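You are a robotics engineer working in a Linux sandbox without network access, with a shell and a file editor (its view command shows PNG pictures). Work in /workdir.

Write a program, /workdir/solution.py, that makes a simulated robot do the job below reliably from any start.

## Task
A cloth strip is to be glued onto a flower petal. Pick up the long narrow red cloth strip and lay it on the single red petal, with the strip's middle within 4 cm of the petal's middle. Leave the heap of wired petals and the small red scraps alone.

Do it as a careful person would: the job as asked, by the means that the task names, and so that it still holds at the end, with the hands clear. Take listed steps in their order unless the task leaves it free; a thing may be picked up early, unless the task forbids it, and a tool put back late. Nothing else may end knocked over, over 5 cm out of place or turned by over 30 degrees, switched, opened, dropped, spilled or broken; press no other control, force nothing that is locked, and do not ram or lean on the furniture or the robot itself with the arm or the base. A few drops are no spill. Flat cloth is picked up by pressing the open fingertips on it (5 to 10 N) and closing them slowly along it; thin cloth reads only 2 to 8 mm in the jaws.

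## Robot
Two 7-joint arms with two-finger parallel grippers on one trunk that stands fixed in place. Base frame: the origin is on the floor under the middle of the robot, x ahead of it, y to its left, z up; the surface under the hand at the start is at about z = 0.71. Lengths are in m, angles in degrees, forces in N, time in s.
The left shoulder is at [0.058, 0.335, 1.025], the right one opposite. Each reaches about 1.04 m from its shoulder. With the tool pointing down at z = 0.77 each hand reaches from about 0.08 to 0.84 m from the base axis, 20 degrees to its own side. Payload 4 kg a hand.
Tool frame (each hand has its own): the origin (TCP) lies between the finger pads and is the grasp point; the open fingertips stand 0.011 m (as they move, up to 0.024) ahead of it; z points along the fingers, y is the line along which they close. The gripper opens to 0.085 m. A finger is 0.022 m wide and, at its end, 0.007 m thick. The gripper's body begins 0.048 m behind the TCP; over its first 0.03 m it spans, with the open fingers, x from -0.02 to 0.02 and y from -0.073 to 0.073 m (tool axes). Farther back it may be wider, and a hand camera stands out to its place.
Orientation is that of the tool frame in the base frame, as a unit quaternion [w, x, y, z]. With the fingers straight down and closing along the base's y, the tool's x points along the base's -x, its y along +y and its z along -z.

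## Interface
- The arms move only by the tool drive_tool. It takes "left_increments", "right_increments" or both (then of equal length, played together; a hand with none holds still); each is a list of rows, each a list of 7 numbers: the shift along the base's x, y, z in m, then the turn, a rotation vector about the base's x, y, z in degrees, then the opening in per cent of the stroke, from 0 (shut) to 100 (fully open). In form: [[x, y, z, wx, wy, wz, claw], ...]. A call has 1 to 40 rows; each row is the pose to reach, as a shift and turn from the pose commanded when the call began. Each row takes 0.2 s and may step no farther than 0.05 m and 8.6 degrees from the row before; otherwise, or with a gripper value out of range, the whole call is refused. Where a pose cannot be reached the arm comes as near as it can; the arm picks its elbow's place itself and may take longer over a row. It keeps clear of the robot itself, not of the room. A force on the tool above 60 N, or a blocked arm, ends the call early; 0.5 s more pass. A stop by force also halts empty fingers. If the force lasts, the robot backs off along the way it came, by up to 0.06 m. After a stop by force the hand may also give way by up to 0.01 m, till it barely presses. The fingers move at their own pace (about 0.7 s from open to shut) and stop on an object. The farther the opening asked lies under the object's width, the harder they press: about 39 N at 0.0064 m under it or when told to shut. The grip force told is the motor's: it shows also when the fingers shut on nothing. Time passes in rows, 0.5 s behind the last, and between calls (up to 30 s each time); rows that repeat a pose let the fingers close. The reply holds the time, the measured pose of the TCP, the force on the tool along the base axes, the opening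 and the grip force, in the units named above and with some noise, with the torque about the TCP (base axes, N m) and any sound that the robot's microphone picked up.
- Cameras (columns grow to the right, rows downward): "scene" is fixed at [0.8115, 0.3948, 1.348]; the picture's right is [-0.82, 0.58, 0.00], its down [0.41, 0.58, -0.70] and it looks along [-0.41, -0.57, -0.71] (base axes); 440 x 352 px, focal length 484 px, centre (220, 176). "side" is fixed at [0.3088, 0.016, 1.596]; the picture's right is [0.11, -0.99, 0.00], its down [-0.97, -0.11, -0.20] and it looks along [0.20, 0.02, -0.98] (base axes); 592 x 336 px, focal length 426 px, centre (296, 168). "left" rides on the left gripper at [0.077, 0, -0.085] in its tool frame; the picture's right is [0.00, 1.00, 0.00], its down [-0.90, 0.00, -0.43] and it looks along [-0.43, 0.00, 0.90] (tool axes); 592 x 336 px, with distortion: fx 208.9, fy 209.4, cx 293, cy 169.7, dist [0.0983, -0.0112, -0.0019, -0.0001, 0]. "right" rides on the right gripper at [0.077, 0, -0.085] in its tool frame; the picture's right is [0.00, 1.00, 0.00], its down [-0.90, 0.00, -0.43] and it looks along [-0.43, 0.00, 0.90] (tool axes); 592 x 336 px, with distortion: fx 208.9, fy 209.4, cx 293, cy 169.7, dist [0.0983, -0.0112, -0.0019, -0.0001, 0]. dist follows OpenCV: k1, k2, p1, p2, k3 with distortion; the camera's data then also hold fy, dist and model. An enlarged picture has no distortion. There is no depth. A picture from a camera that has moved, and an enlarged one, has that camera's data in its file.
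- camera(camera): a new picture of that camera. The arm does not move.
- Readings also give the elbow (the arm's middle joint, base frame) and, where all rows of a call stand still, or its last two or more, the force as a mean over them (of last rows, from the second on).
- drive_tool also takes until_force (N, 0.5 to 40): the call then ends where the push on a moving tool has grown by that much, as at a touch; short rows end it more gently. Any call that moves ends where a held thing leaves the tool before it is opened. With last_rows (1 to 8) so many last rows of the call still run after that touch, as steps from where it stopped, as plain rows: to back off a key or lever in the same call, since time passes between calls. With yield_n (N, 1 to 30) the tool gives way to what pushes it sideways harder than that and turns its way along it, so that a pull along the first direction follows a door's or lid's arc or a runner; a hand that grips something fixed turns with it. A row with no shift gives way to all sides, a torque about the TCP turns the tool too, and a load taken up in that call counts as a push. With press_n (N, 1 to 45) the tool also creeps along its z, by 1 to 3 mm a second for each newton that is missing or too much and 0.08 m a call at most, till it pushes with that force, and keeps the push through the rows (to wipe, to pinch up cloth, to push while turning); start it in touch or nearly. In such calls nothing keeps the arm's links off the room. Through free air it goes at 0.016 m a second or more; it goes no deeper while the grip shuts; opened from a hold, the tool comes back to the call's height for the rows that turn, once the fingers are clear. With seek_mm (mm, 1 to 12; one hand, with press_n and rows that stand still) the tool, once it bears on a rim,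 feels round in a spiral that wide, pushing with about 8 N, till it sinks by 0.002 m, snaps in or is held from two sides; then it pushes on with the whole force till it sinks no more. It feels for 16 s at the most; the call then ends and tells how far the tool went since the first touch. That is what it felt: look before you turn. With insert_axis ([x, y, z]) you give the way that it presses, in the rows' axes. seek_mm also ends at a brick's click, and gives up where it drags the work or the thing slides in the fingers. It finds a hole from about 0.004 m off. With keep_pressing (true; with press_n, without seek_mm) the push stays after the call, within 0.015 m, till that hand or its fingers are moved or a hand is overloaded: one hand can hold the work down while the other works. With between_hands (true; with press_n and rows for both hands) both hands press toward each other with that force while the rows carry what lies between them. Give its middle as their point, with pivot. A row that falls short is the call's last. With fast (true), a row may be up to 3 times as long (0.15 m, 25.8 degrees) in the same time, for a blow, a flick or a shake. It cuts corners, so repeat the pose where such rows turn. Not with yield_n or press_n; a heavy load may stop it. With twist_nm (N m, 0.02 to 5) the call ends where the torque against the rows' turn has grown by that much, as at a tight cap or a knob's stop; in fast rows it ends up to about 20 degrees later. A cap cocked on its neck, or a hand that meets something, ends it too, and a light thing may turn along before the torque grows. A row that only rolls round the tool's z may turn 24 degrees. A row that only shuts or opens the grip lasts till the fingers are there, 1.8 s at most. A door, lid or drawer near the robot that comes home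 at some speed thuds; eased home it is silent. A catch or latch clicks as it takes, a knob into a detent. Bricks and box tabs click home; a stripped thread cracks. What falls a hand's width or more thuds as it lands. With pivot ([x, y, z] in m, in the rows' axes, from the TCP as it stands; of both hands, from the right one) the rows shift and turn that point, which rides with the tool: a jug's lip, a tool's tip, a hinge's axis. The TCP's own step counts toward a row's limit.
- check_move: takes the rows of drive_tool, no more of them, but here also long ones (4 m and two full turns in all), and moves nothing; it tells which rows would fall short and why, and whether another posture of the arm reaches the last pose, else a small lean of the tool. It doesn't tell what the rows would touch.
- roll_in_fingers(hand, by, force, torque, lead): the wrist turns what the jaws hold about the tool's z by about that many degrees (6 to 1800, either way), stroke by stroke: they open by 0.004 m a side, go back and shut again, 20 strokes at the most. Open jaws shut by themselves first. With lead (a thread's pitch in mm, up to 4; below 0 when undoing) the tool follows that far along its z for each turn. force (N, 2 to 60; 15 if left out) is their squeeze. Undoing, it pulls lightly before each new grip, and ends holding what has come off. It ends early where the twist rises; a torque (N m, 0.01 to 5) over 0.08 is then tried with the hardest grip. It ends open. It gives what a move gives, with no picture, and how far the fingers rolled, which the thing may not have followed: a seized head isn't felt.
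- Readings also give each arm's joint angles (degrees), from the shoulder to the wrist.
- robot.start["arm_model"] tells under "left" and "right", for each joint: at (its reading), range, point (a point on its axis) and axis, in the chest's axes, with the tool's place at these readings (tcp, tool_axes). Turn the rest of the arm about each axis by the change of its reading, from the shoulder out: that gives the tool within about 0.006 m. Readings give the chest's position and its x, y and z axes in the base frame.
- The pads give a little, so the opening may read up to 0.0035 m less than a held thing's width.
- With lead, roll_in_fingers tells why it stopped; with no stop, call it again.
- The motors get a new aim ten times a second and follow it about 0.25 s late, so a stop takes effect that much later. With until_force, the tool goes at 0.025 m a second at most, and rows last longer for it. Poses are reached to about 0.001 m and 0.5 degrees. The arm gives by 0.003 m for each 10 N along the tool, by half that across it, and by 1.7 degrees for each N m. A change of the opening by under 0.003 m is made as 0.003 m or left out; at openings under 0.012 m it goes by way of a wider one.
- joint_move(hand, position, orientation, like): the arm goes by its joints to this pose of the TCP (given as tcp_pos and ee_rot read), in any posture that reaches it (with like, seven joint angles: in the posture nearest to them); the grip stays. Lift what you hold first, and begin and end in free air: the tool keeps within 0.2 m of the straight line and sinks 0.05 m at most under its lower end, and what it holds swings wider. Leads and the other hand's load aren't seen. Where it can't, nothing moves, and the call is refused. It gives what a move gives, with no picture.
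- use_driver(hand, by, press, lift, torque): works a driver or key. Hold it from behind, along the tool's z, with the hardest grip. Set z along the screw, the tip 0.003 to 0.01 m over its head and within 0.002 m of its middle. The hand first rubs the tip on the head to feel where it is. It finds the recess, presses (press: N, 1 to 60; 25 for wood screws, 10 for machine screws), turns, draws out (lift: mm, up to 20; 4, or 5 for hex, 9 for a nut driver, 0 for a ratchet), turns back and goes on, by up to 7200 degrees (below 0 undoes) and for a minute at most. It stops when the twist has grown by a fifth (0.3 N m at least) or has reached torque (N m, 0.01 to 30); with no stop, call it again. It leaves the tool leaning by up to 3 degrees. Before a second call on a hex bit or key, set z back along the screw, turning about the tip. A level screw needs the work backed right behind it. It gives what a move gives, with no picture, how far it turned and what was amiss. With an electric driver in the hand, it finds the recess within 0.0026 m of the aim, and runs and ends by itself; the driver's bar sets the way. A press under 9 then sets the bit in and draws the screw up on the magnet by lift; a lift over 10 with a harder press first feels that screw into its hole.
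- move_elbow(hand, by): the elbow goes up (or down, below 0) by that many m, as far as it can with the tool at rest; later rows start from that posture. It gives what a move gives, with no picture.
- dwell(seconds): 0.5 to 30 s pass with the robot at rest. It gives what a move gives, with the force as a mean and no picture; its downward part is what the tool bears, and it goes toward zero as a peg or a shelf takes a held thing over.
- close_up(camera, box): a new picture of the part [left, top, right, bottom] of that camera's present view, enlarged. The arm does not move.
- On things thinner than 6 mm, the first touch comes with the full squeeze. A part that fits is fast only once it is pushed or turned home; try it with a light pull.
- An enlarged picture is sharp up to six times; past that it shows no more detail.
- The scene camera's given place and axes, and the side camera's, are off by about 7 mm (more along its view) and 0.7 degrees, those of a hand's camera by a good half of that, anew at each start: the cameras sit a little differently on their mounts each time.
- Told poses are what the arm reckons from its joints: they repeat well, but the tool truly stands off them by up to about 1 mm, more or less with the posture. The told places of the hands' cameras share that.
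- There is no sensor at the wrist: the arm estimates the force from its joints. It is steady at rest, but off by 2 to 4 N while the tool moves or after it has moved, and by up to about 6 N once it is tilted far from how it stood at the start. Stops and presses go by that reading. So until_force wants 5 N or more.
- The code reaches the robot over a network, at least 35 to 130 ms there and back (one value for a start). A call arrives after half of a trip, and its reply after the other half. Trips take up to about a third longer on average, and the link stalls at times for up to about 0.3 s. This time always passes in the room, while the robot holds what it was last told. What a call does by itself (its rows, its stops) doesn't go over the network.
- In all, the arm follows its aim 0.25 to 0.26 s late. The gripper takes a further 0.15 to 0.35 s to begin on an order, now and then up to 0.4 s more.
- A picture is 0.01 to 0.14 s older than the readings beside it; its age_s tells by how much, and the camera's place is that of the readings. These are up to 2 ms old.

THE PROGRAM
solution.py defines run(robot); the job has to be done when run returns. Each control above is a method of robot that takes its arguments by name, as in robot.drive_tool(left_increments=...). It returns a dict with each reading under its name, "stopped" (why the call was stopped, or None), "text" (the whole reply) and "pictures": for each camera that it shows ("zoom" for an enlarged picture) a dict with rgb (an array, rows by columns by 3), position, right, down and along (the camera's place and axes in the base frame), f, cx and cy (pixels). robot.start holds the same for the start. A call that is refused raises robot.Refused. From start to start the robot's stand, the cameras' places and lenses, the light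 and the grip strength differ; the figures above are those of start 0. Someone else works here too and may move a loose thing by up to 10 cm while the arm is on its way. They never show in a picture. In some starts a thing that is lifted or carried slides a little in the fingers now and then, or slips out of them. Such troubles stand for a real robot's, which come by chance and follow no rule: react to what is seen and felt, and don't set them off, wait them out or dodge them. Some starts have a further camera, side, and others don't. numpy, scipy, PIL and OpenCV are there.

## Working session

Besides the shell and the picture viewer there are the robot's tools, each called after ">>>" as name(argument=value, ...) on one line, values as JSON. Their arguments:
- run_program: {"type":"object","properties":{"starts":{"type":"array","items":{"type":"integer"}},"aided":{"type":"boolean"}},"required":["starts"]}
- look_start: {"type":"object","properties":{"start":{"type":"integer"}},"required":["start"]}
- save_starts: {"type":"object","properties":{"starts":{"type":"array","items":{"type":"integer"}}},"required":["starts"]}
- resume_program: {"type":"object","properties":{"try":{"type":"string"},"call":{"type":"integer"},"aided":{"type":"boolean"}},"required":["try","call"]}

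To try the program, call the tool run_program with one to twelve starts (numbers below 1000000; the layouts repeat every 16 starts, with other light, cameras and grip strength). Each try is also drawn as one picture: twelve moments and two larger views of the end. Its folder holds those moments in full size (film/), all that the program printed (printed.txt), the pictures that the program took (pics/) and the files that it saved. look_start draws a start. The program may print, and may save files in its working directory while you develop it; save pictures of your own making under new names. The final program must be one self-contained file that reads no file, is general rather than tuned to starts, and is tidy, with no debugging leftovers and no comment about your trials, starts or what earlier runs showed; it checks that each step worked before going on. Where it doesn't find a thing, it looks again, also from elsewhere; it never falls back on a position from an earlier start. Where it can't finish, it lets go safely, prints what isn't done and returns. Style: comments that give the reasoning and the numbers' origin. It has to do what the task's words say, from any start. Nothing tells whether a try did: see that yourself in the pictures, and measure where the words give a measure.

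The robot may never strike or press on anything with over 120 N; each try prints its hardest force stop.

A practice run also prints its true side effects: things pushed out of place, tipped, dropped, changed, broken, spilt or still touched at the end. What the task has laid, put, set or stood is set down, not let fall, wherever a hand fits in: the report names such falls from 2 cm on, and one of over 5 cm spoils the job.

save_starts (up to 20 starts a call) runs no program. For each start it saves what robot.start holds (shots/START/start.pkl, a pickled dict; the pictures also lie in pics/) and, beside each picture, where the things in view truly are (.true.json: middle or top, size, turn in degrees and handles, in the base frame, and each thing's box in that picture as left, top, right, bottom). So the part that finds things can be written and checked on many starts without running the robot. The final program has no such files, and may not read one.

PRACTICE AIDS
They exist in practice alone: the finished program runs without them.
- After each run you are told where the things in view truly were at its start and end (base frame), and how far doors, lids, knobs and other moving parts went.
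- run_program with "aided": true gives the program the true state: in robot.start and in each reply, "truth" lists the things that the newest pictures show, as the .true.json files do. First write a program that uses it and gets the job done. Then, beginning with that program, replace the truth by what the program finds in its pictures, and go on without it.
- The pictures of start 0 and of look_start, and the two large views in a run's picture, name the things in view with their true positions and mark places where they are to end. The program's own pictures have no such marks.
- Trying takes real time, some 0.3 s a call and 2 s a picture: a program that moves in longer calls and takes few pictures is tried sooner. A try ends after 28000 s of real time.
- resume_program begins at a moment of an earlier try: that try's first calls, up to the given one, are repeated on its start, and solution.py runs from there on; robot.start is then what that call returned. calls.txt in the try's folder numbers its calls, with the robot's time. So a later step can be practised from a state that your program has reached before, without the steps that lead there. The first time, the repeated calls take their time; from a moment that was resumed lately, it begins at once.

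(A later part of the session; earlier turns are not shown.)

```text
truly, at the start (base frame, m): cloth strip middle [0.45, -0.15, 0.711], its own corners [[0.531, -0.12, 0.711], [0.365, -0.164, 0.71], [0.369, -0.179, 0.71], [0.535, -0.135, 0.711]], 100% lying open; plain petal middle [0.461, 0.1, 0.712], its own corners [[0.394, 0.145, 0.71], [0.37, 0.069, 0.71], [0.512, 0.034, 0.71], [0.531, 0.149, 0.71]], 100% lying open; cloth offcut middle [0.772, -0.242, 0.721], its own corners [[0.761, -0.258, 0.72], [0.784, -0.242, 0.721], [0.783, -0.227, 0.72], [0.76, -0.243, 0.72]], 100% lying open; cloth offcut middle [0.775, -0.221, 0.721], its own corners [[0.76, -0.229, 0.72], [0.788, -0.225, 0.721], [0.789, -0.212, 0.72], [0.761, -0.217, 0.72]], 100% lying open; cloth offcut middle [0.779, -0.309, 0.721], its own corners [[0.761, -0.316, 0.72], [0.796, -0.312, 0.72], [0.797, -0.301, 0.72], [0.762, -0.305, 0.72]], 100% lying open; cloth offcut middle [0.793, -0.251, 0.721], its own corners [[0.781, -0.253, 0.721], [0.806, -0.265, 0.722], [0.805, -0.249, 0.722], [0.78, -0.237, 0.72]], 100% lying open; cloth offcut middle [0.793, -0.274, 0.721], its own corners [[0.787, -0.283, 0.72], [0.809, -0.275, 0.721], [0.8, -0.265, 0.721], [0.778, -0.273, 0.72]], 100% lying open; cloth offcut middle [0.802, -0.23, 0.721], its own corners [[0.79, -0.243, 0.72], [0.817, -0.23, 0.72], [0.814, -0.217, 0.72], [0.787, -0.23, 0.72]], 100% lying open; cloth offcut middle [0.808, -0.251, 0.722], its own corners [[0.795, -0.257, 0.722], [0.817, -0.257, 0.722], [0.822, -0.245, 0.722], [0.8, -0.245, 0.722]], 100% lying open; cloth offcut middle [0.81, -0.266, 0.721], its own corners [[0.811, -0.279, 0.72], [0.822, -0.256, 0.721], [0.809, -0.253, 0.721], [0.798, -0.276, 0.72]], 100% lying open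; cloth offcut middle [0.809, -0.207, 0.721], its own corners [[0.795, -0.207, 0.72], [0.817, -0.218, 0.72], [0.823, -0.207, 0.72], [0.801, -0.197, 0.72]], 100% lying open; cloth offcut middle [0.823, -0.255, 0.72], its own corners [[0.809, -0.243, 0.72], [0.823, -0.267, 0.72], [0.838, -0.266, 0.72], [0.824, -0.242, 0.72]], 100% lying open; cloth offcut middle [0.827, -0.24, 0.721], its own corners [[0.825, -0.251, 0.721], [0.842, -0.234, 0.721], [0.829, -0.23, 0.721], [0.812, -0.247, 0.721]], 100% lying open; glue gun cord middle [0.805, -0.127, 0.731]; cloth offcut middle [0.834, -0.229, 0.72], its own corners [[0.818, -0.232, 0.72], [0.847, -0.239, 0.72], [0.85, -0.226, 0.72], [0.821, -0.218, 0.72]], 100% lying open; stem wire middle [0.737, 0.064, 0.728], turned -166.0 degrees
truly, at the end (base frame, m): cloth strip middle [0.458, 0.099, 0.713], its own corners [[0.543, 0.105, 0.712], [0.373, 0.108, 0.711], [0.373, 0.093, 0.711], [0.543, 0.091, 0.712]], 100% lying open; plain petal middle [0.458, 0.099, 0.712], its own corners [[0.391, 0.145, 0.71], [0.367, 0.068, 0.71], [0.51, 0.033, 0.71], [0.529, 0.149, 0.71]], 100% lying open; stem wire middle [0.737, 0.064, 0.728], turned -166.0 degrees; glue gun cord middle [0.805, -0.127, 0.731]; stem wire middle [0.753, 0.282, 0.721], turned -4.0 degrees; stem wire middle [0.75, 0.291, 0.721], turned -5.0 degrees; stem wire middle [0.753, 0.288, 0.721], turned -5.0 degrees; stem wire middle [0.761, 0.279, 0.721], turned -4.0 degrees; stem wire middle [0.74, 0.306, 0.721], turned -7.0 degrees; stem wire middle [0.739, 0.309, 0.721], turned -7.0 degrees; stem wire middle [0.761, 0.285, 0.721], turned -4.0 degrees; stem wire middle [0.75, 0.3, 0.721], turned -6.0 degrees; stem wire middle [0.756, 0.294, 0.721], turned -6.0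 degrees; stem wire middle [0.75, 0.303, 0.721], turned -7.0 degrees; stem wire middle [0.742, 0.312, 0.721], turned -7.0 degrees; stem wire middle [0.756, 0.297, 0.721], turned -6.0 degrees
ds [0.489, -0.14, 0.718] [0.38, -0.169, 0.755] | petal [0.461, 0.1, 0.712] top 0.715 [0.394, 0.145, 0.71]
   # lift left strip [0.444, -0.152, 0.763] top 0.79 open 0.84 ends [0.491, -0.14, 0.719] [0.38, -0.169, 0.756] | petal [0.461, 0.1, 0.712] top 0.715 [0.394, 0.145, 0.71]
carry t 26.8 [0.4607, 0.1004, 0.8098] F [1.3, -0.5, 0.6] op 0.0017 g 11.8 None []
   # carry right strip [0.455, 0.1, 0.767] top 0.794 open 0.81 ends [0.504, 0.1, 0.723] [0.388, 0.1, 0.759] | petal [0.461, 0.1, 0.712] top 0.715 [0.394, 0.145, 0.71]
   # carry left strip [0.455, 0.1, 0.767] top 0.794 open 0.83 ends [0.505, 0.1, 0.724] [0.388, 0.1, 0.76] | petal [0.461, 0.1, 0.712] top 0.715 [0.394, 0.145, 0.71]
   # carry scene strip [0.455, 0.099, 0.767] top 0.794 open 0.83 ends [0.505, 0.1, 0.723] [0.388, 0.1, 0.76] | petal [0.461, 0.1, 0.712] top 0.715 [0.394, 0.145, 0.71]
carry t 27.8 [0.4621, 0.0997, 0.8099] F [0.1, -0.4, 0.2] op 0.0017 g 12.5 None []
dn t 30.6 [0.4609, 0.1002, 0.7452] F [-0.6, 0.3, 0.6] op 0.0017 g 12.2 None []
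   # dn right strip [0.46, 0.099, 0.717] top 0.729 open 1.0 ends [0.538, 0.098, 0.714] [0.384, 0.1, 0.711] | petal [0.461, 0.1, 0.712] top 0.715 [0.394, 0.145, 0.71]
touch t 33.0 [0.4608, 0.1002, 0.7356] F [0.5, 0.8, 1.0] op 0.0017 g 12.2 stopped in row 9 (right hand): the force on the tool changed by as much as was asked; the commanded pose now lies on the row's line, as far along as the tool got []
open t 35.8 [0.4616, 0.1007, 0.7347] F [0.2, 0.2, 6.0] op 0.0295 g 0.2 None []
   # open right strip [0.459, 0.1, 0.712] top 0.714 open 1.0 ends [0.545, 0.1, 0.712] [0.373, 0.1, 0.711] | petal [0.459, 0.1, 0.711] top 0.715 [0.391, 0.145, 0.71]
up t 37.6 [0.4602, 0.1001, 0.8526] F [-1.1, 1.0, -0.5] op 0.0295 g 0.1 None []
   # up right strip [0.458, 0.099, 0.713] top 0.716 open 1.0 ends [0.543, 0.098, 0.712] [0.373, 0.1, 0.711] | petal [0.458, 0.099, 0.712] top 0.715 [0.391, 0.145, 0.71]
   # up left strip [0.458, 0.099, 0.713] top 0.716 open 1.0 ends [0.543, 0.098, 0.712] [0.373, 0.1, 0.711] | petal [0.458, 0.099, 0.712] top 0.715 [0.391, 0.145, 0.71]
up t 39.4 [0.4604, 0.04, 0.8821] F [0.0, 0.1, -0.5] op 0.0847 g 0.1 None []
   # up2 right strip [0.458, 0.099, 0.713] top 0.716 open 1.0 ends [0.543, 0.098, 0.712] [0.373, 0.1, 0.711] | petal [0.458, 0.099, 0.712] top 0.715 [0.391, 0.145, 0.71]
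   # up2 scene strip [0.458, 0.099, 0.713] top 0.716 open 1.0 ends [0.543, 0.098, 0.712] [0.373, 0.1, 0.711] | petal [0.458, 0.099, 0.712] top 0.715 [0.391, 0.145, 0.71]

start 6: the program ran to its end; ended at 39 s after 37 calls; force stops 0; side effects: none; picture: runs/006_start6/film.png
truly, at the start (base frame, m): cloth strip middle [0.5, -0.15, 0.711], its own corners [[0.581, -0.121, 0.711], [0.415, -0.165, 0.71], [0.419, -0.179, 0.71], [0.585, -0.135, 0.711]], 100% lying open; plain petal middle [0.511, 0.1, 0.712], its own corners [[0.444, 0.145, 0.71], [0.42, 0.068, 0.71], [0.562, 0.034, 0.71], [0.581, 0.149, 0.71]], 100% lying open; stem wire middle [0.789, 0.309, 0.721], turned -7.0 degrees; stem wire middle [0.79, 0.306, 0.721], turned -7.0 degrees; stem wire middle [0.792, 0.312, 0.721], turned -7.0 degrees; stem wire middle [0.8, 0.291, 0.721], turned -5.0 degrees; stem wire middle [0.803, 0.282, 0.721], turned -4.0 degrees; stem wire middle [0.803, 0.288, 0.721], turned -5.0 degrees; stem wire middle [0.8, 0.3, 0.721], turned -6.0 degrees; stem wire middle [0.8, 0.303, 0.721], turned -7.0 degrees; stem wire middle [0.806, 0.294, 0.721], turned -6.0 degrees; stem wire middle [0.806, 0.297, 0.721], turned -6.0 degrees; stem wire middle [0.811, 0.279, 0.721], turned -4.0 degrees; stem wire middle [0.811, 0.285, 0.721], turned -4.0 degrees; stem wire middle [0.787, 0.063, 0.728], turned -166.0 degrees; cloth offcut middle [0.822, -0.242, 0.721], its own corners [[0.811, -0.258, 0.72], [0.834, -0.242, 0.721], [0.833, -0.227, 0.72], [0.81, -0.243, 0.72]], 100% lying open
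truly, at the end (base frame, m): cloth strip middle [0.505, 0.1, 0.714], its own corners [[0.587, 0.116, 0.713], [0.42, 0.104, 0.711], [0.42, 0.089, 0.711], [0.589, 0.101, 0.712]], 100% lying open; plain petal middle [0.506, 0.099, 0.712], its own corners [[0.44, 0.146, 0.71], [0.414, 0.07, 0.71], [0.555, 0.032, 0.71], [0.577, 0.147, 0.71]], 100% lying open; stem wire middle [0.787, 0.063, 0.728], turned -166.0 degrees; glue gun cord middle [0.855, -0.127, 0.731]; stem wire middle [0.8, 0.291, 0.721], turned -5.0 degrees; stem wire middle [0.811, 0.279, 0.721], turned -4.0 degrees; stem wire middle [0.79, 0.306, 0.721], turned -7.0 degrees; stem wire middle [0.789, 0.309, 0.721], turned -7.0 degrees; stem wire middle [0.811, 0.285, 0.721], turned -4.0 degrees; stem wire middle [0.8, 0.3, 0.721], turned -6.0 degrees; stem wire middle [0.806, 0.294, 0.721], turned -6.0 degrees; stem wire middle [0.8, 0.303, 0.721], turned -7.0 degrees; stem wire middle [0.792, 0.312, 0.721], turned -7.0 degrees; cloth offcut middle [0.825, -0.221, 0.721], its own corners [[0.81, -0.229, 0.72], [0.838, -0.225, 0.721], [0.839, -0.212, 0.72], [0.811, -0.217, 0.72]], 100% lying open; cloth offcut middle [0.822, -0.242, 0.721], its own corners [[0.811, -0.258, 0.72], [0.834, -0.242, 0.721], [0.833, -0.227, 0.72], [0.81, -0.243, 0.72]], 100% lying open
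536, -0.129, 0.727] [0.439, -0.165, 0.74] | petal [0.511, 0.1, 0.712] top 0.715 [0.444, 0.145, 0.71]
   # lift left strip [0.494, -0.15, 0.762] top 0.792 open 0.75 ends [0.536, -0.129, 0.727] [0.439, -0.165, 0.74] | petal [0.511, 0.1, 0.712] top 0.715 [0.444, 0.145, 0.71]
carry t 26.2 [0.5114, 0.1001, 0.8095] F [0.4, -0.1, 1.3] op 0.0021 g 8.8 None []
   # carry right strip [0.505, 0.102, 0.765] top 0.794 open 0.74 ends [0.553, 0.113, 0.73] [0.448, 0.1, 0.742] | petal [0.511, 0.1, 0.712] top 0.715 [0.444, 0.145, 0.71]
   # carry left strip [0.505, 0.102, 0.765] top 0.794 open 0.76 ends [0.551, 0.113, 0.73] [0.448, 0.1, 0.742] | petal [0.511, 0.1, 0.712] top 0.715 [0.444, 0.145, 0.71]
   # carry scene strip [0.505, 0.102, 0.764] top 0.794 open 0.76 ends [0.551, 0.113, 0.73] [0.448, 0.1, 0.742] | petal [0.511, 0.1, 0.712] top 0.715 [0.444, 0.145, 0.71]
carry t 27.2 [0.5105, 0.1, 0.8101] F [0.2, -0.1, 1.2] op 0.0021 g 8.8 None []
dn t 30.0 [0.5113, 0.1, 0.7452] F [-0.7, -0.9, 0.3] op 0.0021 g 9.3 None []
   # dn right strip [0.508, 0.099, 0.716] top 0.73 open 1.0 ends [0.58, 0.102, 0.714] [0.436, 0.096, 0.712] | petal [0.511, 0.1, 0.712] top 0.715 [0.444, 0.145, 0.71]
touch t 32.4 [0.5116, 0.1002, 0.7362] F [-0.3, -1.4, 1.2] op 0.0021 g 9.1 stopped in row 9 (right hand): the force on the tool changed by as much as was asked; the commanded pose now lies on the row's line, as far along as the tool got []
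open t 35.4 [0.5114, 0.1002, 0.7348] F [0.9, -1.1, 3.3] op 0.0304 g 0.1 None []
   # open right strip [0.506, 0.1, 0.712] top 0.714 open 1.0 ends [0.591, 0.109, 0.712] [0.421, 0.096, 0.711] | petal [0.506, 0.099, 0.711] top 0.715 [0.44, 0.147, 0.71]
up t 37.2 [0.5104, 0.1002, 0.8523] F [-0.8, -1.7, 0.3] op 0.0304 g 0.1 None []
   # up right strip [0.505, 0.1, 0.714] top 0.718 open 1.0 ends [0.588, 0.109, 0.712] [0.42, 0.096, 0.711] | petal [0.506, 0.099, 0.712] top 0.715 [0.44, 0.146, 0.71]
   # up left strip [0.505, 0.1, 0.714] top 0.718 open 1.0 ends [0.588, 0.109, 0.712] [0.42, 0.096, 0.711] | petal [0.506, 0.099, 0.712] top 0.715 [0.44, 0.146, 0.71]
up t 38.8 [0.5111, 0.0401, 0.8818] F [-0.5, -1.9, 0.2] op 0.0851 g 0.0 None []
   # up2 right strip [0.505, 0.1, 0.714] top 0.718 open 1.0 ends [0.588, 0.109, 0.712] [0.42, 0.096, 0.711] | petal [0.506, 0.099, 0.712] top 0.715 [0.44, 0.146, 0.71]
   # up2 scene strip [0.505, 0.1, 0.714] top 0.718 open 1.0 ends [0.588, 0.109, 0.712] [0.42, 0.096, 0.711] | petal [0.506, 0.099, 0.712] top 0.715 [0.44, 0.146, 0.71]

start 7: the program ran to its end; ended at 35 s after 37 calls; force stops 0; side effects: none; picture: runs/006_start7/film.png
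truly, at the start (base frame, m): cloth strip middle [0.4, -0.15, 0.711], its own corners [[0.481, -0.121, 0.711], [0.315, -0.165, 0.71], [0.319, -0.179, 0.71], [0.485, -0.135, 0.711]], 100% lying open; plain petal middle [0.411, 0.1, 0.712], its own corners [[0.344, 0.145, 0.71], [0.32, 0.068, 0.71], [0.462, 0.034, 0.71], [0.481, 0.149, 0.71]], 100% lying open; stem wire middle [0.69, 0.306, 0.721], turned -7.0 degrees; stem wire middle [0.689, 0.309, 0.721], turned -7.0 degrees; stem wire middle [0.7, 0.291, 0.721], turned -5.0 degrees; stem wire middle [0.692, 0.312, 0.721], turned -7.0 degrees; stem wire middle [0.703, 0.282, 0.721], turned -4.0 degrees; stem wire middle [0.703, 0.288, 0.721], turned -5.0 degrees; stem wire middle [0.7, 0.3, 0.721], turned -6.0 degrees; stem wire middle [0.7, 0.303, 0.721], turned -7.0 degrees; stem wire middle [0.706, 0.294, 0.721], turned -6.0 degrees; stem wire middle [0.706, 0.297, 0.721], turned -6.0 degrees; stem wire middle [0.711, 0.279, 0.721], turned -4.0 degrees; stem wire middle [0.711, 0.285, 0.721], turned -4.0 degrees; cloth offcut middle [0.722, -0.242, 0.721], its own corners [[0.711, -0.258, 0.72], [0.734, -0.242, 0.721], [0.733, -0.227, 0.72], [0.71, -0.243, 0.72]], 100% lying open; cloth offcut middle [0.725, -0.221, 0.721], its own corners [[0.71, -0.229, 0.72], [0.738, -0.225, 0.721], [0.739, -0.212, 0.72], [0.711, -0.217, 0.72]], 100% lying open
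truly, at the end (base frame, m): cloth strip middle [0.41, 0.097, 0.714], its own corners [[0.492, 0.103, 0.712], [0.329, 0.105, 0.711], [0.329, 0.09, 0.711], [0.492, 0.088, 0.711]], 100% lying open; plain petal middle [0.405, 0.1, 0.712], its own corners [[0.337, 0.145, 0.71], [0.314, 0.068, 0.71], [0.456, 0.034, 0.71], [0.475, 0.15, 0.71]], 100% lying open; stem wire middle [0.687, 0.063, 0.728], turned -166.0 degrees; glue gun cord middle [0.755, -0.127, 0.731]; stem wire middle [0.703, 0.282, 0.721], turned -4.0 degrees; stem wire middle [0.7, 0.291, 0.721], turned -5.0 degrees; stem wire middle [0.703, 0.288, 0.721], turned -5.0 degrees; stem wire middle [0.711, 0.279, 0.721], turned -4.0 degrees; stem wire middle [0.69, 0.306, 0.721], turned -7.0 degrees; stem wire middle [0.689, 0.309, 0.721], turned -7.0 degrees; stem wire middle [0.711, 0.285, 0.721], turned -4.0 degrees; stem wire middle [0.7, 0.3, 0.721], turned -6.0 degrees; stem wire middle [0.706, 0.294, 0.721], turned -6.0 degrees; stem wire middle [0.7, 0.303, 0.721], turned -7.0 degrees; stem wire middle [0.692, 0.312, 0.721], turned -7.0 degrees; stem wire middle [0.706, 0.297, 0.721], turned -6.0 degrees
-0.138, 0.728] [0.35, -0.162, 0.729] | petal [0.411, 0.1, 0.712] top 0.715 [0.344, 0.145, 0.71]
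   # lift left strip [0.398, -0.151, 0.761] top 0.794 open 0.66 ends [0.438, -0.138, 0.728] [0.35, -0.162, 0.729] | petal [0.411, 0.1, 0.712] top 0.715 [0.344, 0.145, 0.71]
carry t 21.2 [0.4111, 0.1002, 0.8093] F [0.7, 0.3, -1.1] op 0.0016 g 26.4 None []
   # carry right strip [0.408, 0.099, 0.762] top 0.796 open 0.62 ends [0.449, 0.102, 0.73] [0.36, 0.1, 0.731] | petal [0.411, 0.1, 0.712] top 0.715 [0.344, 0.145, 0.71]
   # carry left strip [0.408, 0.099, 0.763] top 0.796 open 0.62 ends [0.449, 0.102, 0.73] [0.36, 0.1, 0.731] | petal [0.411, 0.1, 0.712] top 0.715 [0.344, 0.145, 0.71]
   # carry scene strip [0.408, 0.099, 0.763] top 0.796 open 0.64 ends [0.449, 0.102, 0.73] [0.36, 0.1, 0.732] | petal [0.411, 0.1, 0.712] top 0.715 [0.344, 0.145, 0.71]
carry t 22.4 [0.411, 0.0998, 0.8107] F [0.6, -0.3, -0.6] op 0.0016 g 26.2 None []
dn t 25.2 [0.4111, 0.1007, 0.7448] F [0.2, -0.1, 0.0] op 0.0016 g 26.7 None []
   # dn right strip [0.409, 0.098, 0.716] top 0.731 open 0.98 ends [0.479, 0.1, 0.714] [0.34, 0.096, 0.711] | petal [0.411, 0.1, 0.712] top 0.715 [0.344, 0.145, 0.71]
touch t 27.4 [0.4118, 0.1003, 0.7376] F [1.1, -0.8, 1.7] op 0.0016 g 26.1 stopped in row 7 (right hand): the force on the tool changed by as much as was asked; the commanded pose now lies on the row's line, as far along as the tool got []
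open t 30.2 [0.4121, 0.1002, 0.7346] F [1.7, -0.5, 4.4] op 0.03 g 0.0 None []
   # open right strip [0.411, 0.098, 0.712] top 0.718 open 1.0 ends [0.495, 0.098, 0.712] [0.327, 0.098, 0.712] | petal [0.406, 0.1, 0.711] top 0.714 [0.338, 0.146, 0.71]
up t 32.1 [0.4111, 0.0997, 0.8527] F [1.2, -0.2, -2.2] op 0.03 g 0.0 None []
   # up right strip [0.41, 0.097, 0.714] top 0.722 open 1.0 ends [0.492, 0.096, 0.712] [0.329, 0.098, 0.711] | petal [0.405, 0.1, 0.712] top 0.715 [0.337, 0.145, 0.71]
   # up left strip [0.41, 0.097, 0.714] top 0.722 open 1.0 ends [0.492, 0.096, 0.712] [0.329, 0.098, 0.711] | petal [0.405, 0.1, 0.712] top 0.715 [0.337, 0.145, 0.71]
up t 33.9 [0.4115, 0.0399, 0.882] F [0.2, 0.6, -1.1] op 0.0852 g 0.1 None []
   # up2 right strip [0.41, 0.097, 0.714] top 0.722 open 1.0 ends [0.492, 0.096, 0.712] [0.329, 0.098, 0.711] | petal [0.405, 0.1, 0.712] top 0.715 [0.337, 0.145, 0.71]
   # up2 scene strip [0.41, 0.097, 0.714] top 0.722 open 1.0 ends [0.492, 0.096, 0.712] [0.329, 0.098, 0.711] | petal [0.405, 0.1, 0.712] top 0.715 [0.337, 0.145, 0.71]

start 8: the program ran to its end; ended at 37 s after 37 calls; force stops 0; side effects: none; picture: runs/006_start8/film.png
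truly, at the start (base frame, m): cloth strip middle [0.45, -0.15, 0.711], its own corners [[0.531, -0.12, 0.711], [0.365, -0.164, 0.71], [0.369, -0.179, 0.71], [0.535, -0.135, 0.711]], 100% lying open; plain petal middle [0.461, 0.1, 0.712], its own corners [[0.394, 0.145, 0.71], [0.37, 0.069, 0.71], [0.512, 0.034, 0.71], [0.531, 0.149, 0.71]], 100% lying open; stem wire middle [0.74, 0.306, 0.721], turned -7.0 degrees; stem wire middle [0.739, 0.309, 0.721], turned -7.0 degrees; stem wire middle [0.75, 0.291, 0.721], turned -5.0 degrees; stem wire middle [0.753, 0.282, 0.721], turned -4.0 degrees; stem wire middle [0.742, 0.312, 0.721], turned -7.0 degrees; stem wire middle [0.753, 0.288, 0.721], turned -5.0 degrees; stem wire middle [0.75, 0.3, 0.721], turned -6.0 degrees; stem wire middle [0.75, 0.303, 0.721], turned -7.0 degrees; cloth offcut middle [0.772, -0.242, 0.721], its own corners [[0.761, -0.258, 0.72], [0.784, -0.242, 0.721], [0.783, -0.227, 0.72], [0.76, -0.243, 0.72]], 100% lying open; stem wire middle [0.761, 0.279, 0.721], turned -4.0 degrees; cloth offcut middle [0.775, -0.221, 0.721], its own corners [[0.76, -0.229, 0.72], [0.788, -0.225, 0.721], [0.789, -0.212, 0.72], [0.761, -0.217, 0.72]], 100% lying open; stem wire middle [0.756, 0.294, 0.721], turned -6.0 degrees; stem wire middle [0.756, 0.297, 0.721], turned -6.0 degrees; stem wire middle [0.761, 0.285, 0.721], turned -4.0 degrees
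truly, at the end (base frame, m): cloth strip middle [0.461, 0.099, 0.713], its own corners [[0.547, 0.104, 0.712], [0.377, 0.111, 0.711], [0.376, 0.096, 0.711], [0.546, 0.089, 0.712]], 100% lying open; plain petal middle [0.461, 0.1, 0.712], its own corners [[0.394, 0.145, 0.71], [0.37, 0.068, 0.71], [0.512, 0.033, 0.71], [0.531, 0.149, 0.71]], 100% lying open; stem wire middle [0.737, 0.064, 0.728], turned -166.0 degrees; glue gun cord middle [0.805, -0.127, 0.731]; stem wire middle [0.753, 0.282, 0.721], turned -4.0 degrees; stem wire middle [0.75, 0.291, 0.721], turned -5.0 degrees; stem wire middle [0.753, 0.288, 0.721], turned -5.0 degrees; stem wire middle [0.74, 0.306, 0.721], turned -7.0 degrees; stem wire middle [0.739, 0.309, 0.721], turned -7.0 degrees; stem wire middle [0.761, 0.285, 0.721], turned -4.0 degrees; stem wire middle [0.75, 0.3, 0.721], turned -6.0 degrees; stem wire middle [0.75, 0.303, 0.721], turned -7.0 degrees; stem wire middle [0.742, 0.312, 0.721], turned -7.0 degrees; stem wire middle [0.756, 0.297, 0.721], turned -6.0 degrees; cloth offcut middle [0.775, -0.221, 0.721], its own corners [[0.76, -0.229, 0.72], [0.788, -0.225, 0.721], [0.789, -0.212, 0.72], [0.761, -0.217, 0.72]], 100% lying open; glue gun switch middle [0.878, -0.071, 0.754], turned to 12.0 degrees (shut -12.0, open 12.0)
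truly, parts that move: glue gun switch turns from -12 (shut) to 12 (open) degrees: 12 at the start, 12 to 12 on the way, 12 at the end
 [0.494, -0.138, 0.721] [0.38, -0.166, 0.756] | petal [0.461, 0.1, 0.712] top 0.715 [0.394, 0.145, 0.71]
   # lift left strip [0.445, -0.151, 0.764] top 0.79 open 0.84 ends [0.495, -0.138, 0.722] [0.38, -0.166, 0.757] | petal [0.461, 0.1, 0.712] top 0.715 [0.394, 0.145, 0.71]
carry t 25.1 [0.461, 0.0998, 0.8094] F [0.6, 0.3, 0.9] op 0.0017 g 6.6 None []
   # carry right strip [0.457, 0.1, 0.768] top 0.793 open 0.86 ends [0.51, 0.1, 0.726] [0.388, 0.102, 0.761] | petal [0.461, 0.1, 0.712] top 0.715 [0.394, 0.145, 0.71]
   # carry left strip [0.457, 0.1, 0.768] top 0.793 open 0.85 ends [0.51, 0.1, 0.726] [0.388, 0.102, 0.76] | petal [0.461, 0.1, 0.712] top 0.715 [0.394, 0.145, 0.71]
   # carry scene strip [0.457, 0.1, 0.768] top 0.793 open 0.86 ends [0.51, 0.1, 0.726] [0.389, 0.102, 0.76] | petal [0.461, 0.1, 0.712] top 0.715 [0.394, 0.145, 0.71]
carry t 26.0 [0.4611, 0.0994, 0.8106] F [-0.3, 0.0, 0.1] op 0.0017 g 6.7 None []
dn t 28.9 [0.4607, 0.1006, 0.7447] F [0.9, 0.0, -0.8] op 0.0017 g 5.8 None []
   # dn right strip [0.461, 0.1, 0.716] top 0.728 open 1.0 ends [0.538, 0.098, 0.714] [0.384, 0.103, 0.711] | petal [0.461, 0.1, 0.712] top 0.715 [0.394, 0.145, 0.71]
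touch t 30.9 [0.4618, 0.1005, 0.7354] F [0.5, 0.0, 0.3] op 0.0017 g 6.3 stopped in row 7 (right hand): the force on the tool changed by as much as was asked; the commanded pose now lies on the row's line, as far along as the tool got []
open t 33.5 [0.4624, 0.1005, 0.7348] F [0.0, 0.6, 4.1] op 0.0304 g 0.1 None []
   # open right strip [0.462, 0.1, 0.712] top 0.714 open 1.0 ends [0.548, 0.098, 0.713] [0.376, 0.103, 0.711] | petal [0.461, 0.1, 0.711] top 0.715 [0.394, 0.145, 0.71]
up t 35.3 [0.4608, 0.0997, 0.8517] F [0.9, 0.4, -1.4] op 0.0304 g 0.0 None []
   # up right strip [0.461, 0.099, 0.713] top 0.717 open 1.0 ends [0.546, 0.096, 0.712] [0.376, 0.104, 0.711] | petal [0.461, 0.1, 0.712] top 0.715 [0.394, 0.145, 0.71]
   # up left strip [0.461, 0.099, 0.713] top 0.717 open 1.0 ends [0.546, 0.096, 0.712] [0.376, 0.104, 0.711] | petal [0.461, 0.1, 0.712] top 0.715 [0.394, 0.145, 0.71]
up t 36.9 [0.4611, 0.0398, 0.8817] F [1.0, 0.4, 1.0] op 0.0853 g 0.1 None []
   # up2 right strip [0.461, 0.099, 0.713] top 0.717 open 1.0 ends [0.546, 0.096, 0.712] [0.376, 0.104, 0.711] | petal [0.461, 0.1, 0.712] top 0.715 [0.394, 0.145, 0.71]
   # up2 scene strip [0.461, 0.099, 0.713] top 0.717 open 1.0 ends [0.546, 0.096, 0.712] [0.376, 0.104, 0.711] | petal [0.461, 0.1, 0.712] top 0.715 [0.394, 0.145, 0.71]

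start 9: the program ran to its end; ended at 40 s after 37 calls; force stops 0; side effects: none; picture: runs/006_start9/film.png
truly, at the start (base frame, m): cloth strip middle [0.5, -0.15, 0.711], its own corners [[0.581, -0.121, 0.711], [0.415, -0.165, 0.71], [0.419, -0.179, 0.71], [0.585, -0.135, 0.711]], 100% lying open; plain petal middle [0.511, 0.1, 0.712], its own corners [[0.444, 0.145, 0.71], [0.42, 0.068, 0.71], [0.562, 0.034, 0.71], [0.581, 0.149, 0.71]], 100% lying open; cloth offcut middle [0.822, -0.242, 0.721], its own corners [[0.811, -0.258, 0.72], [0.834, -0.242, 0.721], [0.833, -0.227, 0.72], [0.81, -0.243, 0.72]], 100% lying open; cloth offcut middle [0.825, -0.221, 0.721], its own corners [[0.81, -0.229, 0.72], [0.838, -0.225, 0.721], [0.839, -0.212, 0.72], [0.811, -0.217, 0.72]], 100% lying open; cloth offcut middle [0.829, -0.309, 0.721], its own corners [[0.811, -0.317, 0.72], [0.846, -0.312, 0.72], [0.847, -0.301, 0.72], [0.812, -0.305, 0.72]], 100% lying open; cloth offcut middle [0.843, -0.251, 0.721], its own corners [[0.831, -0.254, 0.721], [0.856, -0.265, 0.722], [0.855, -0.249, 0.722], [0.83, -0.237, 0.72]], 100% lying open; cloth offcut middle [0.843, -0.274, 0.721], its own corners [[0.836, -0.283, 0.72], [0.859, -0.275, 0.721], [0.85, -0.265, 0.721], [0.828, -0.274, 0.72]], 100% lying open; cloth offcut middle [0.852, -0.23, 0.721], its own corners [[0.84, -0.243, 0.72], [0.867, -0.23, 0.72], [0.864, -0.217, 0.72], [0.837, -0.23, 0.72]], 100% lying open; cloth offcut middle [0.858, -0.251, 0.722], its own corners [[0.845, -0.257, 0.722], [0.867, -0.257, 0.722], [0.872, -0.245, 0.722], [0.85, -0.245, 0.722]], 100% lying open; cloth offcut middle [0.86, -0.266, 0.721], its own corners [[0.861, -0.279, 0.72], [0.872, -0.256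, 0.721], [0.859, -0.253, 0.721], [0.848, -0.276, 0.72]], 100% lying open; cloth offcut middle [0.859, -0.207, 0.721], its own corners [[0.845, -0.208, 0.72], [0.867, -0.218, 0.72], [0.873, -0.207, 0.72], [0.851, -0.197, 0.72]], 100% lying open; glue gun cord middle [0.855, -0.127, 0.731]; cloth offcut middle [0.873, -0.255, 0.72], its own corners [[0.859, -0.243, 0.72], [0.873, -0.267, 0.72], [0.888, -0.266, 0.72], [0.874, -0.242, 0.72]], 100% lying open; cloth offcut middle [0.876, -0.24, 0.721], its own corners [[0.874, -0.251, 0.721], [0.891, -0.234, 0.721], [0.878, -0.23, 0.721], [0.861, -0.247, 0.721]], 100% lying open; cloth offcut middle [0.884, -0.229, 0.72], its own corners [[0.868, -0.232, 0.72], [0.897, -0.24, 0.72], [0.9, -0.226, 0.72], [0.871, -0.218, 0.72]], 100% lying open; cloth offcut middle [0.894, -0.205, 0.72], its own corners [[0.879, -0.211, 0.72], [0.909, -0.211, 0.72], [0.908, -0.2, 0.72], [0.878, -0.2, 0.72]], 100% lying open
truly, at the end (base frame, m): cloth strip middle [0.505, 0.099, 0.713], its own corners [[0.59, 0.106, 0.712], [0.419, 0.109, 0.711], [0.419, 0.094, 0.711], [0.59, 0.091, 0.712]], 100% lying open; plain petal middle [0.504, 0.099, 0.712], its own corners [[0.437, 0.144, 0.71], [0.413, 0.067, 0.71], [0.556, 0.033, 0.71], [0.574, 0.149, 0.71]], 100% lying open; stem wire middle [0.787, 0.063, 0.728], turned -166.0 degrees; glue gun cord middle [0.855, -0.127, 0.731]; stem wire middle [0.803, 0.282, 0.721], turned -4.0 degrees; stem wire middle [0.8, 0.291, 0.721], turned -5.0 degrees; stem wire middle [0.803, 0.288, 0.721], turned -5.0 degrees; stem wire middle [0.79, 0.306, 0.721], turned -7.0 degrees; stem wire middle [0.789, 0.309, 0.721], turned -7.0 degrees; stem wire middle [0.8, 0.3, 0.721], turned -6.0 degrees; stem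 wire middle [0.806, 0.294, 0.721], turned -6.0 degrees; stem wire middle [0.8, 0.303, 0.721], turned -7.0 degrees; stem wire middle [0.792, 0.312, 0.721], turned -7.0 degrees; stem wire middle [0.806, 0.297, 0.721], turned -6.0 degrees; cloth offcut middle [0.825, -0.221, 0.721], its own corners [[0.81, -0.229, 0.72], [0.838, -0.225, 0.721], [0.839, -0.212, 0.72], [0.811, -0.217, 0.72]], 100% lying open; cloth offcut middle [0.822, -0.242, 0.721], its own corners [[0.811, -0.258, 0.72], [0.834, -0.242, 0.721], [0.833, -0.227, 0.72], [0.81, -0.243, 0.72]], 100% lying open
 [0.429, -0.169, 0.759] | petal [0.511, 0.1, 0.712] top 0.715 [0.444, 0.145, 0.71]
   # lift left strip [0.494, -0.152, 0.765] top 0.791 open 0.86 ends [0.543, -0.138, 0.72] [0.429, -0.17, 0.76] | petal [0.511, 0.1, 0.712] top 0.715 [0.444, 0.145, 0.71]
carry t 27.2 [0.511, 0.0995, 0.8085] F [0.5, -0.8, 0.0] op 0.0011 g 42.4 None []
   # carry right strip [0.506, 0.099, 0.766] top 0.792 open 0.83 ends [0.558, 0.1, 0.723] [0.438, 0.1, 0.761] | petal [0.511, 0.1, 0.712] top 0.715 [0.444, 0.145, 0.71]
   # carry left strip [0.506, 0.099, 0.766] top 0.793 open 0.83 ends [0.556, 0.1, 0.723] [0.438, 0.1, 0.76] | petal [0.511, 0.1, 0.712] top 0.715 [0.444, 0.145, 0.71]
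   # carry scene strip [0.506, 0.099, 0.767] top 0.793 open 0.83 ends [0.556, 0.1, 0.723] [0.438, 0.1, 0.761] | petal [0.511, 0.1, 0.712] top 0.715 [0.444, 0.145, 0.71]
carry t 28.2 [0.5113, 0.1012, 0.8106] F [-1.4, 0.0, -0.1] op 0.0011 g 42.9 None []
dn t 31.0 [0.5113, 0.0989, 0.7451] F [-1.1, -0.1, -0.5] op 0.0011 g 42.6 None []
   # dn right strip [0.511, 0.099, 0.717] top 0.729 open 1.0 ends [0.589, 0.098, 0.713] [0.435, 0.1, 0.711] | petal [0.511, 0.1, 0.712] top 0.715 [0.444, 0.145, 0.71]
touch t 33.2 [0.5112, 0.1004, 0.7353] F [-0.7, -1.6, 0.8] op 0.0011 g 43.1 stopped in row 8 (right hand): the force on the tool changed by as much as was asked; the commanded pose now lies on the row's line, as far along as the tool got []
open t 36.2 [0.5115, 0.1006, 0.7347] F [-0.1, -1.1, 2.9] op 0.0304 g 0.0 None []
   # open right strip [0.506, 0.101, 0.712] top 0.714 open 1.0 ends [0.592, 0.1, 0.712] [0.42, 0.102, 0.711] | petal [0.505, 0.1, 0.711] top 0.715 [0.437, 0.145, 0.71]
up t 38.0 [0.5108, 0.1001, 0.8527] F [-1.7, -0.1, -0.3] op 0.0304 g 0.0 None []
   # up right strip [0.505, 0.099, 0.713] top 0.716 open 1.0 ends [0.59, 0.098, 0.712] [0.419, 0.102, 0.711] | petal [0.504, 0.099, 0.712] top 0.715 [0.437, 0.144, 0.71]
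   # up left strip [0.505, 0.099, 0.713] top 0.716 open 1.0 ends [0.59, 0.098, 0.712] [0.419, 0.102, 0.711] | petal [0.504, 0.099, 0.712] top 0.715 [0.437, 0.144, 0.71]
up t 39.6 [0.5106, 0.0396, 0.8821] F [-1.0, -0.4, 0.8] op 0.0847 g 0.0 None []
   # up2 right strip [0.505, 0.099, 0.713] top 0.716 open 1.0 ends [0.59, 0.098, 0.712] [0.419, 0.102, 0.711] | petal [0.504, 0.099, 0.712] top 0.715 [0.437, 0.144, 0.71]
   # up2 scene strip [0.505, 0.099, 0.713] top 0.716 open 1.0 ends [0.59, 0.098, 0.712] [0.419, 0.102, 0.711] | petal [0.504, 0.099, 0.712] top 0.715 [0.437, 0.144, 0.71]

start 10: the program ran to its end; ended at 34 s after 37 calls; force stops 0; side effects: none; picture: runs/006_start10/film.png
truly, at the start (base frame, m): cloth strip middle [0.4, -0.15, 0.711], its own corners [[0.481, -0.121, 0.711], [0.315, -0.165, 0.71], [0.319, -0.179, 0.71], [0.485, -0.135, 0.711]], 100% lying open; plain petal middle [0.411, 0.1, 0.712], its own corners [[0.344, 0.145, 0.71], [0.32, 0.068, 0.71], [0.462, 0.034, 0.71], [0.481, 0.149, 0.71]], 100% lying open; cloth offcut middle [0.722, -0.242, 0.721], its own corners [[0.711, -0.258, 0.72], [0.734, -0.242, 0.721], [0.733, -0.227, 0.72], [0.71, -0.243, 0.72]], 100% lying open; cloth offcut middle [0.729, -0.309, 0.721], its own corners [[0.711, -0.317, 0.72], [0.746, -0.312, 0.72], [0.747, -0.301, 0.72], [0.712, -0.305, 0.72]], 100% lying open; cloth offcut middle [0.725, -0.221, 0.721], its own corners [[0.71, -0.229, 0.72], [0.738, -0.225, 0.721], [0.739, -0.212, 0.72], [0.711, -0.217, 0.72]], 100% lying open; cloth offcut middle [0.743, -0.274, 0.721], its own corners [[0.736, -0.283, 0.72], [0.759, -0.275, 0.721], [0.75, -0.265, 0.721], [0.728, -0.274, 0.72]], 100% lying open; cloth offcut middle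 [0.743, -0.251, 0.721], its own corners [[0.731, -0.254, 0.721], [0.756, -0.265, 0.722], [0.755, -0.249, 0.722], [0.73, -0.237, 0.72]], 100% lying open; cloth offcut middle [0.758, -0.251, 0.722], its own corners [[0.745, -0.257, 0.722], [0.767, -0.257, 0.722], [0.772, -0.245, 0.722], [0.75, -0.245, 0.722]], 100% lying open; cloth offcut middle [0.76, -0.266, 0.721], its own corners [[0.761, -0.279, 0.72], [0.772, -0.256, 0.721], [0.759, -0.253, 0.721], [0.748, -0.276, 0.72]], 100% lying open; cloth offcut middle [0.752, -0.23, 0.721], its own corners [[0.74, -0.243, 0.72], [0.767, -0.23, 0.72], [0.764, -0.217, 0.72], [0.737, -0.23, 0.72]], 100% lying open; cloth offcut middle [0.759, -0.207, 0.721], its own corners [[0.745, -0.208, 0.72], [0.767, -0.218, 0.72], [0.773, -0.207, 0.72], [0.751, -0.197, 0.72]], 100% lying open; cloth offcut middle [0.773, -0.255, 0.72], its own corners [[0.759, -0.243, 0.72], [0.773, -0.267, 0.72], [0.788, -0.266, 0.72], [0.774, -0.242, 0.72]], 100% lying open; cloth offcut middle [0.776, -0.24, 0.721], its own corners [[0.774, -0.251, 0.721], [0.791, -0.234, 0.721], [0.778, -0.23, 0.721], [0.761, -0.247, 0.721]], 100% lying open; cloth offcut middle [0.784, -0.229, 0.72], its own corners [[0.768, -0.232, 0.72], [0.797, -0.24, 0.72], [0.8, -0.226, 0.72], [0.771, -0.218, 0.72]], 100% lying open; glue gun cord middle [0.755, -0.127, 0.731]; cloth offcut middle [0.794, -0.205, 0.72], its own corners [[0.779, -0.211, 0.72], [0.809, -0.211, 0.72], [0.808, -0.2, 0.72], [0.778, -0.2, 0.72]], 100% lying open
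truly, at the end (base frame, m): cloth strip middle [0.407, 0.102, 0.714], its own corners [[0.492, 0.11, 0.712], [0.321, 0.108, 0.711], [0.321, 0.093, 0.711], [0.492, 0.095, 0.712]], 100% lying open; plain petal middle [0.407, 0.099, 0.712], its own corners [[0.34, 0.145, 0.71], [0.316, 0.068, 0.71], [0.458, 0.033, 0.71], [0.477, 0.149, 0.71]], 100% lying open; stem wire middle [0.687, 0.063, 0.728], turned -166.0 degrees; glue gun cord middle [0.755, -0.127, 0.731]; stem wire middle [0.703, 0.282, 0.721], turned -4.0 degrees; stem wire middle [0.7, 0.291, 0.721], turned -5.0 degrees; stem wire middle [0.703, 0.288, 0.721], turned -5.0 degrees; stem wire middle [0.711, 0.279, 0.721], turned -4.0 degrees; stem wire middle [0.69, 0.306, 0.721], turned -7.0 degrees; stem wire middle [0.689, 0.309, 0.721], turned -7.0 degrees; stem wire middle [0.711, 0.285, 0.721], turned -4.0 degrees; stem wire middle [0.7, 0.3, 0.721], turned -6.0 degrees; stem wire middle [0.706, 0.294, 0.721], turned -6.0 degrees; stem wire middle [0.7, 0.303, 0.721], turned -7.0 degrees; stem wire middle [0.692, 0.312, 0.721], turned -7.0 degrees; stem wire middle [0.706, 0.297, 0.721], turned -6.0 degrees
-0.141, 0.722] [0.33, -0.167, 0.756] | petal [0.411, 0.1, 0.712] top 0.715 [0.344, 0.145, 0.71]
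   # lift left strip [0.395, -0.15, 0.765] top 0.791 open 0.85 ends [0.444, -0.14, 0.724] [0.33, -0.167, 0.757] | petal [0.411, 0.1, 0.712] top 0.715 [0.344, 0.145, 0.71]
carry t 21.0 [0.411, 0.0998, 0.8092] F [0.4, -0.1, 1.0] op 0.0015 g 16.6 None []
   # carry right strip [0.405, 0.101, 0.767] top 0.793 open 0.84 ends [0.457, 0.098, 0.725] [0.338, 0.1, 0.76] | petal [0.411, 0.1, 0.712] top 0.715 [0.344, 0.145, 0.71]
   # carry left strip [0.405, 0.101, 0.767] top 0.793 open 0.84 ends [0.457, 0.098, 0.725] [0.338, 0.1, 0.76] | petal [0.411, 0.1, 0.712] top 0.715 [0.344, 0.145, 0.71]
   # carry scene strip [0.405, 0.101, 0.767] top 0.793 open 0.84 ends [0.456, 0.098, 0.725] [0.338, 0.1, 0.76] | petal [0.411, 0.1, 0.712] top 0.715 [0.344, 0.145, 0.71]
carry t 22.2 [0.4109, 0.0996, 0.8109] F [0.2, 0.0, 1.1] op 0.0015 g 16.7 None []
dn t 24.9 [0.4111, 0.1012, 0.7449] F [0.4, 0.4, 0.4] op 0.0015 g 16.9 None []
   # dn right strip [0.411, 0.102, 0.716] top 0.728 open 1.0 ends [0.488, 0.098, 0.713] [0.334, 0.102, 0.711] | petal [0.411, 0.1, 0.712] top 0.715 [0.344, 0.145, 0.71]
touch t 27.1 [0.4113, 0.1002, 0.7359] F [0.5, 0.0, 1.2] op 0.0015 g 17.3 stopped in row 8 (right hand): the force on the tool changed by as much as was asked; the commanded pose now lies on the row's line, as far along as the tool got []
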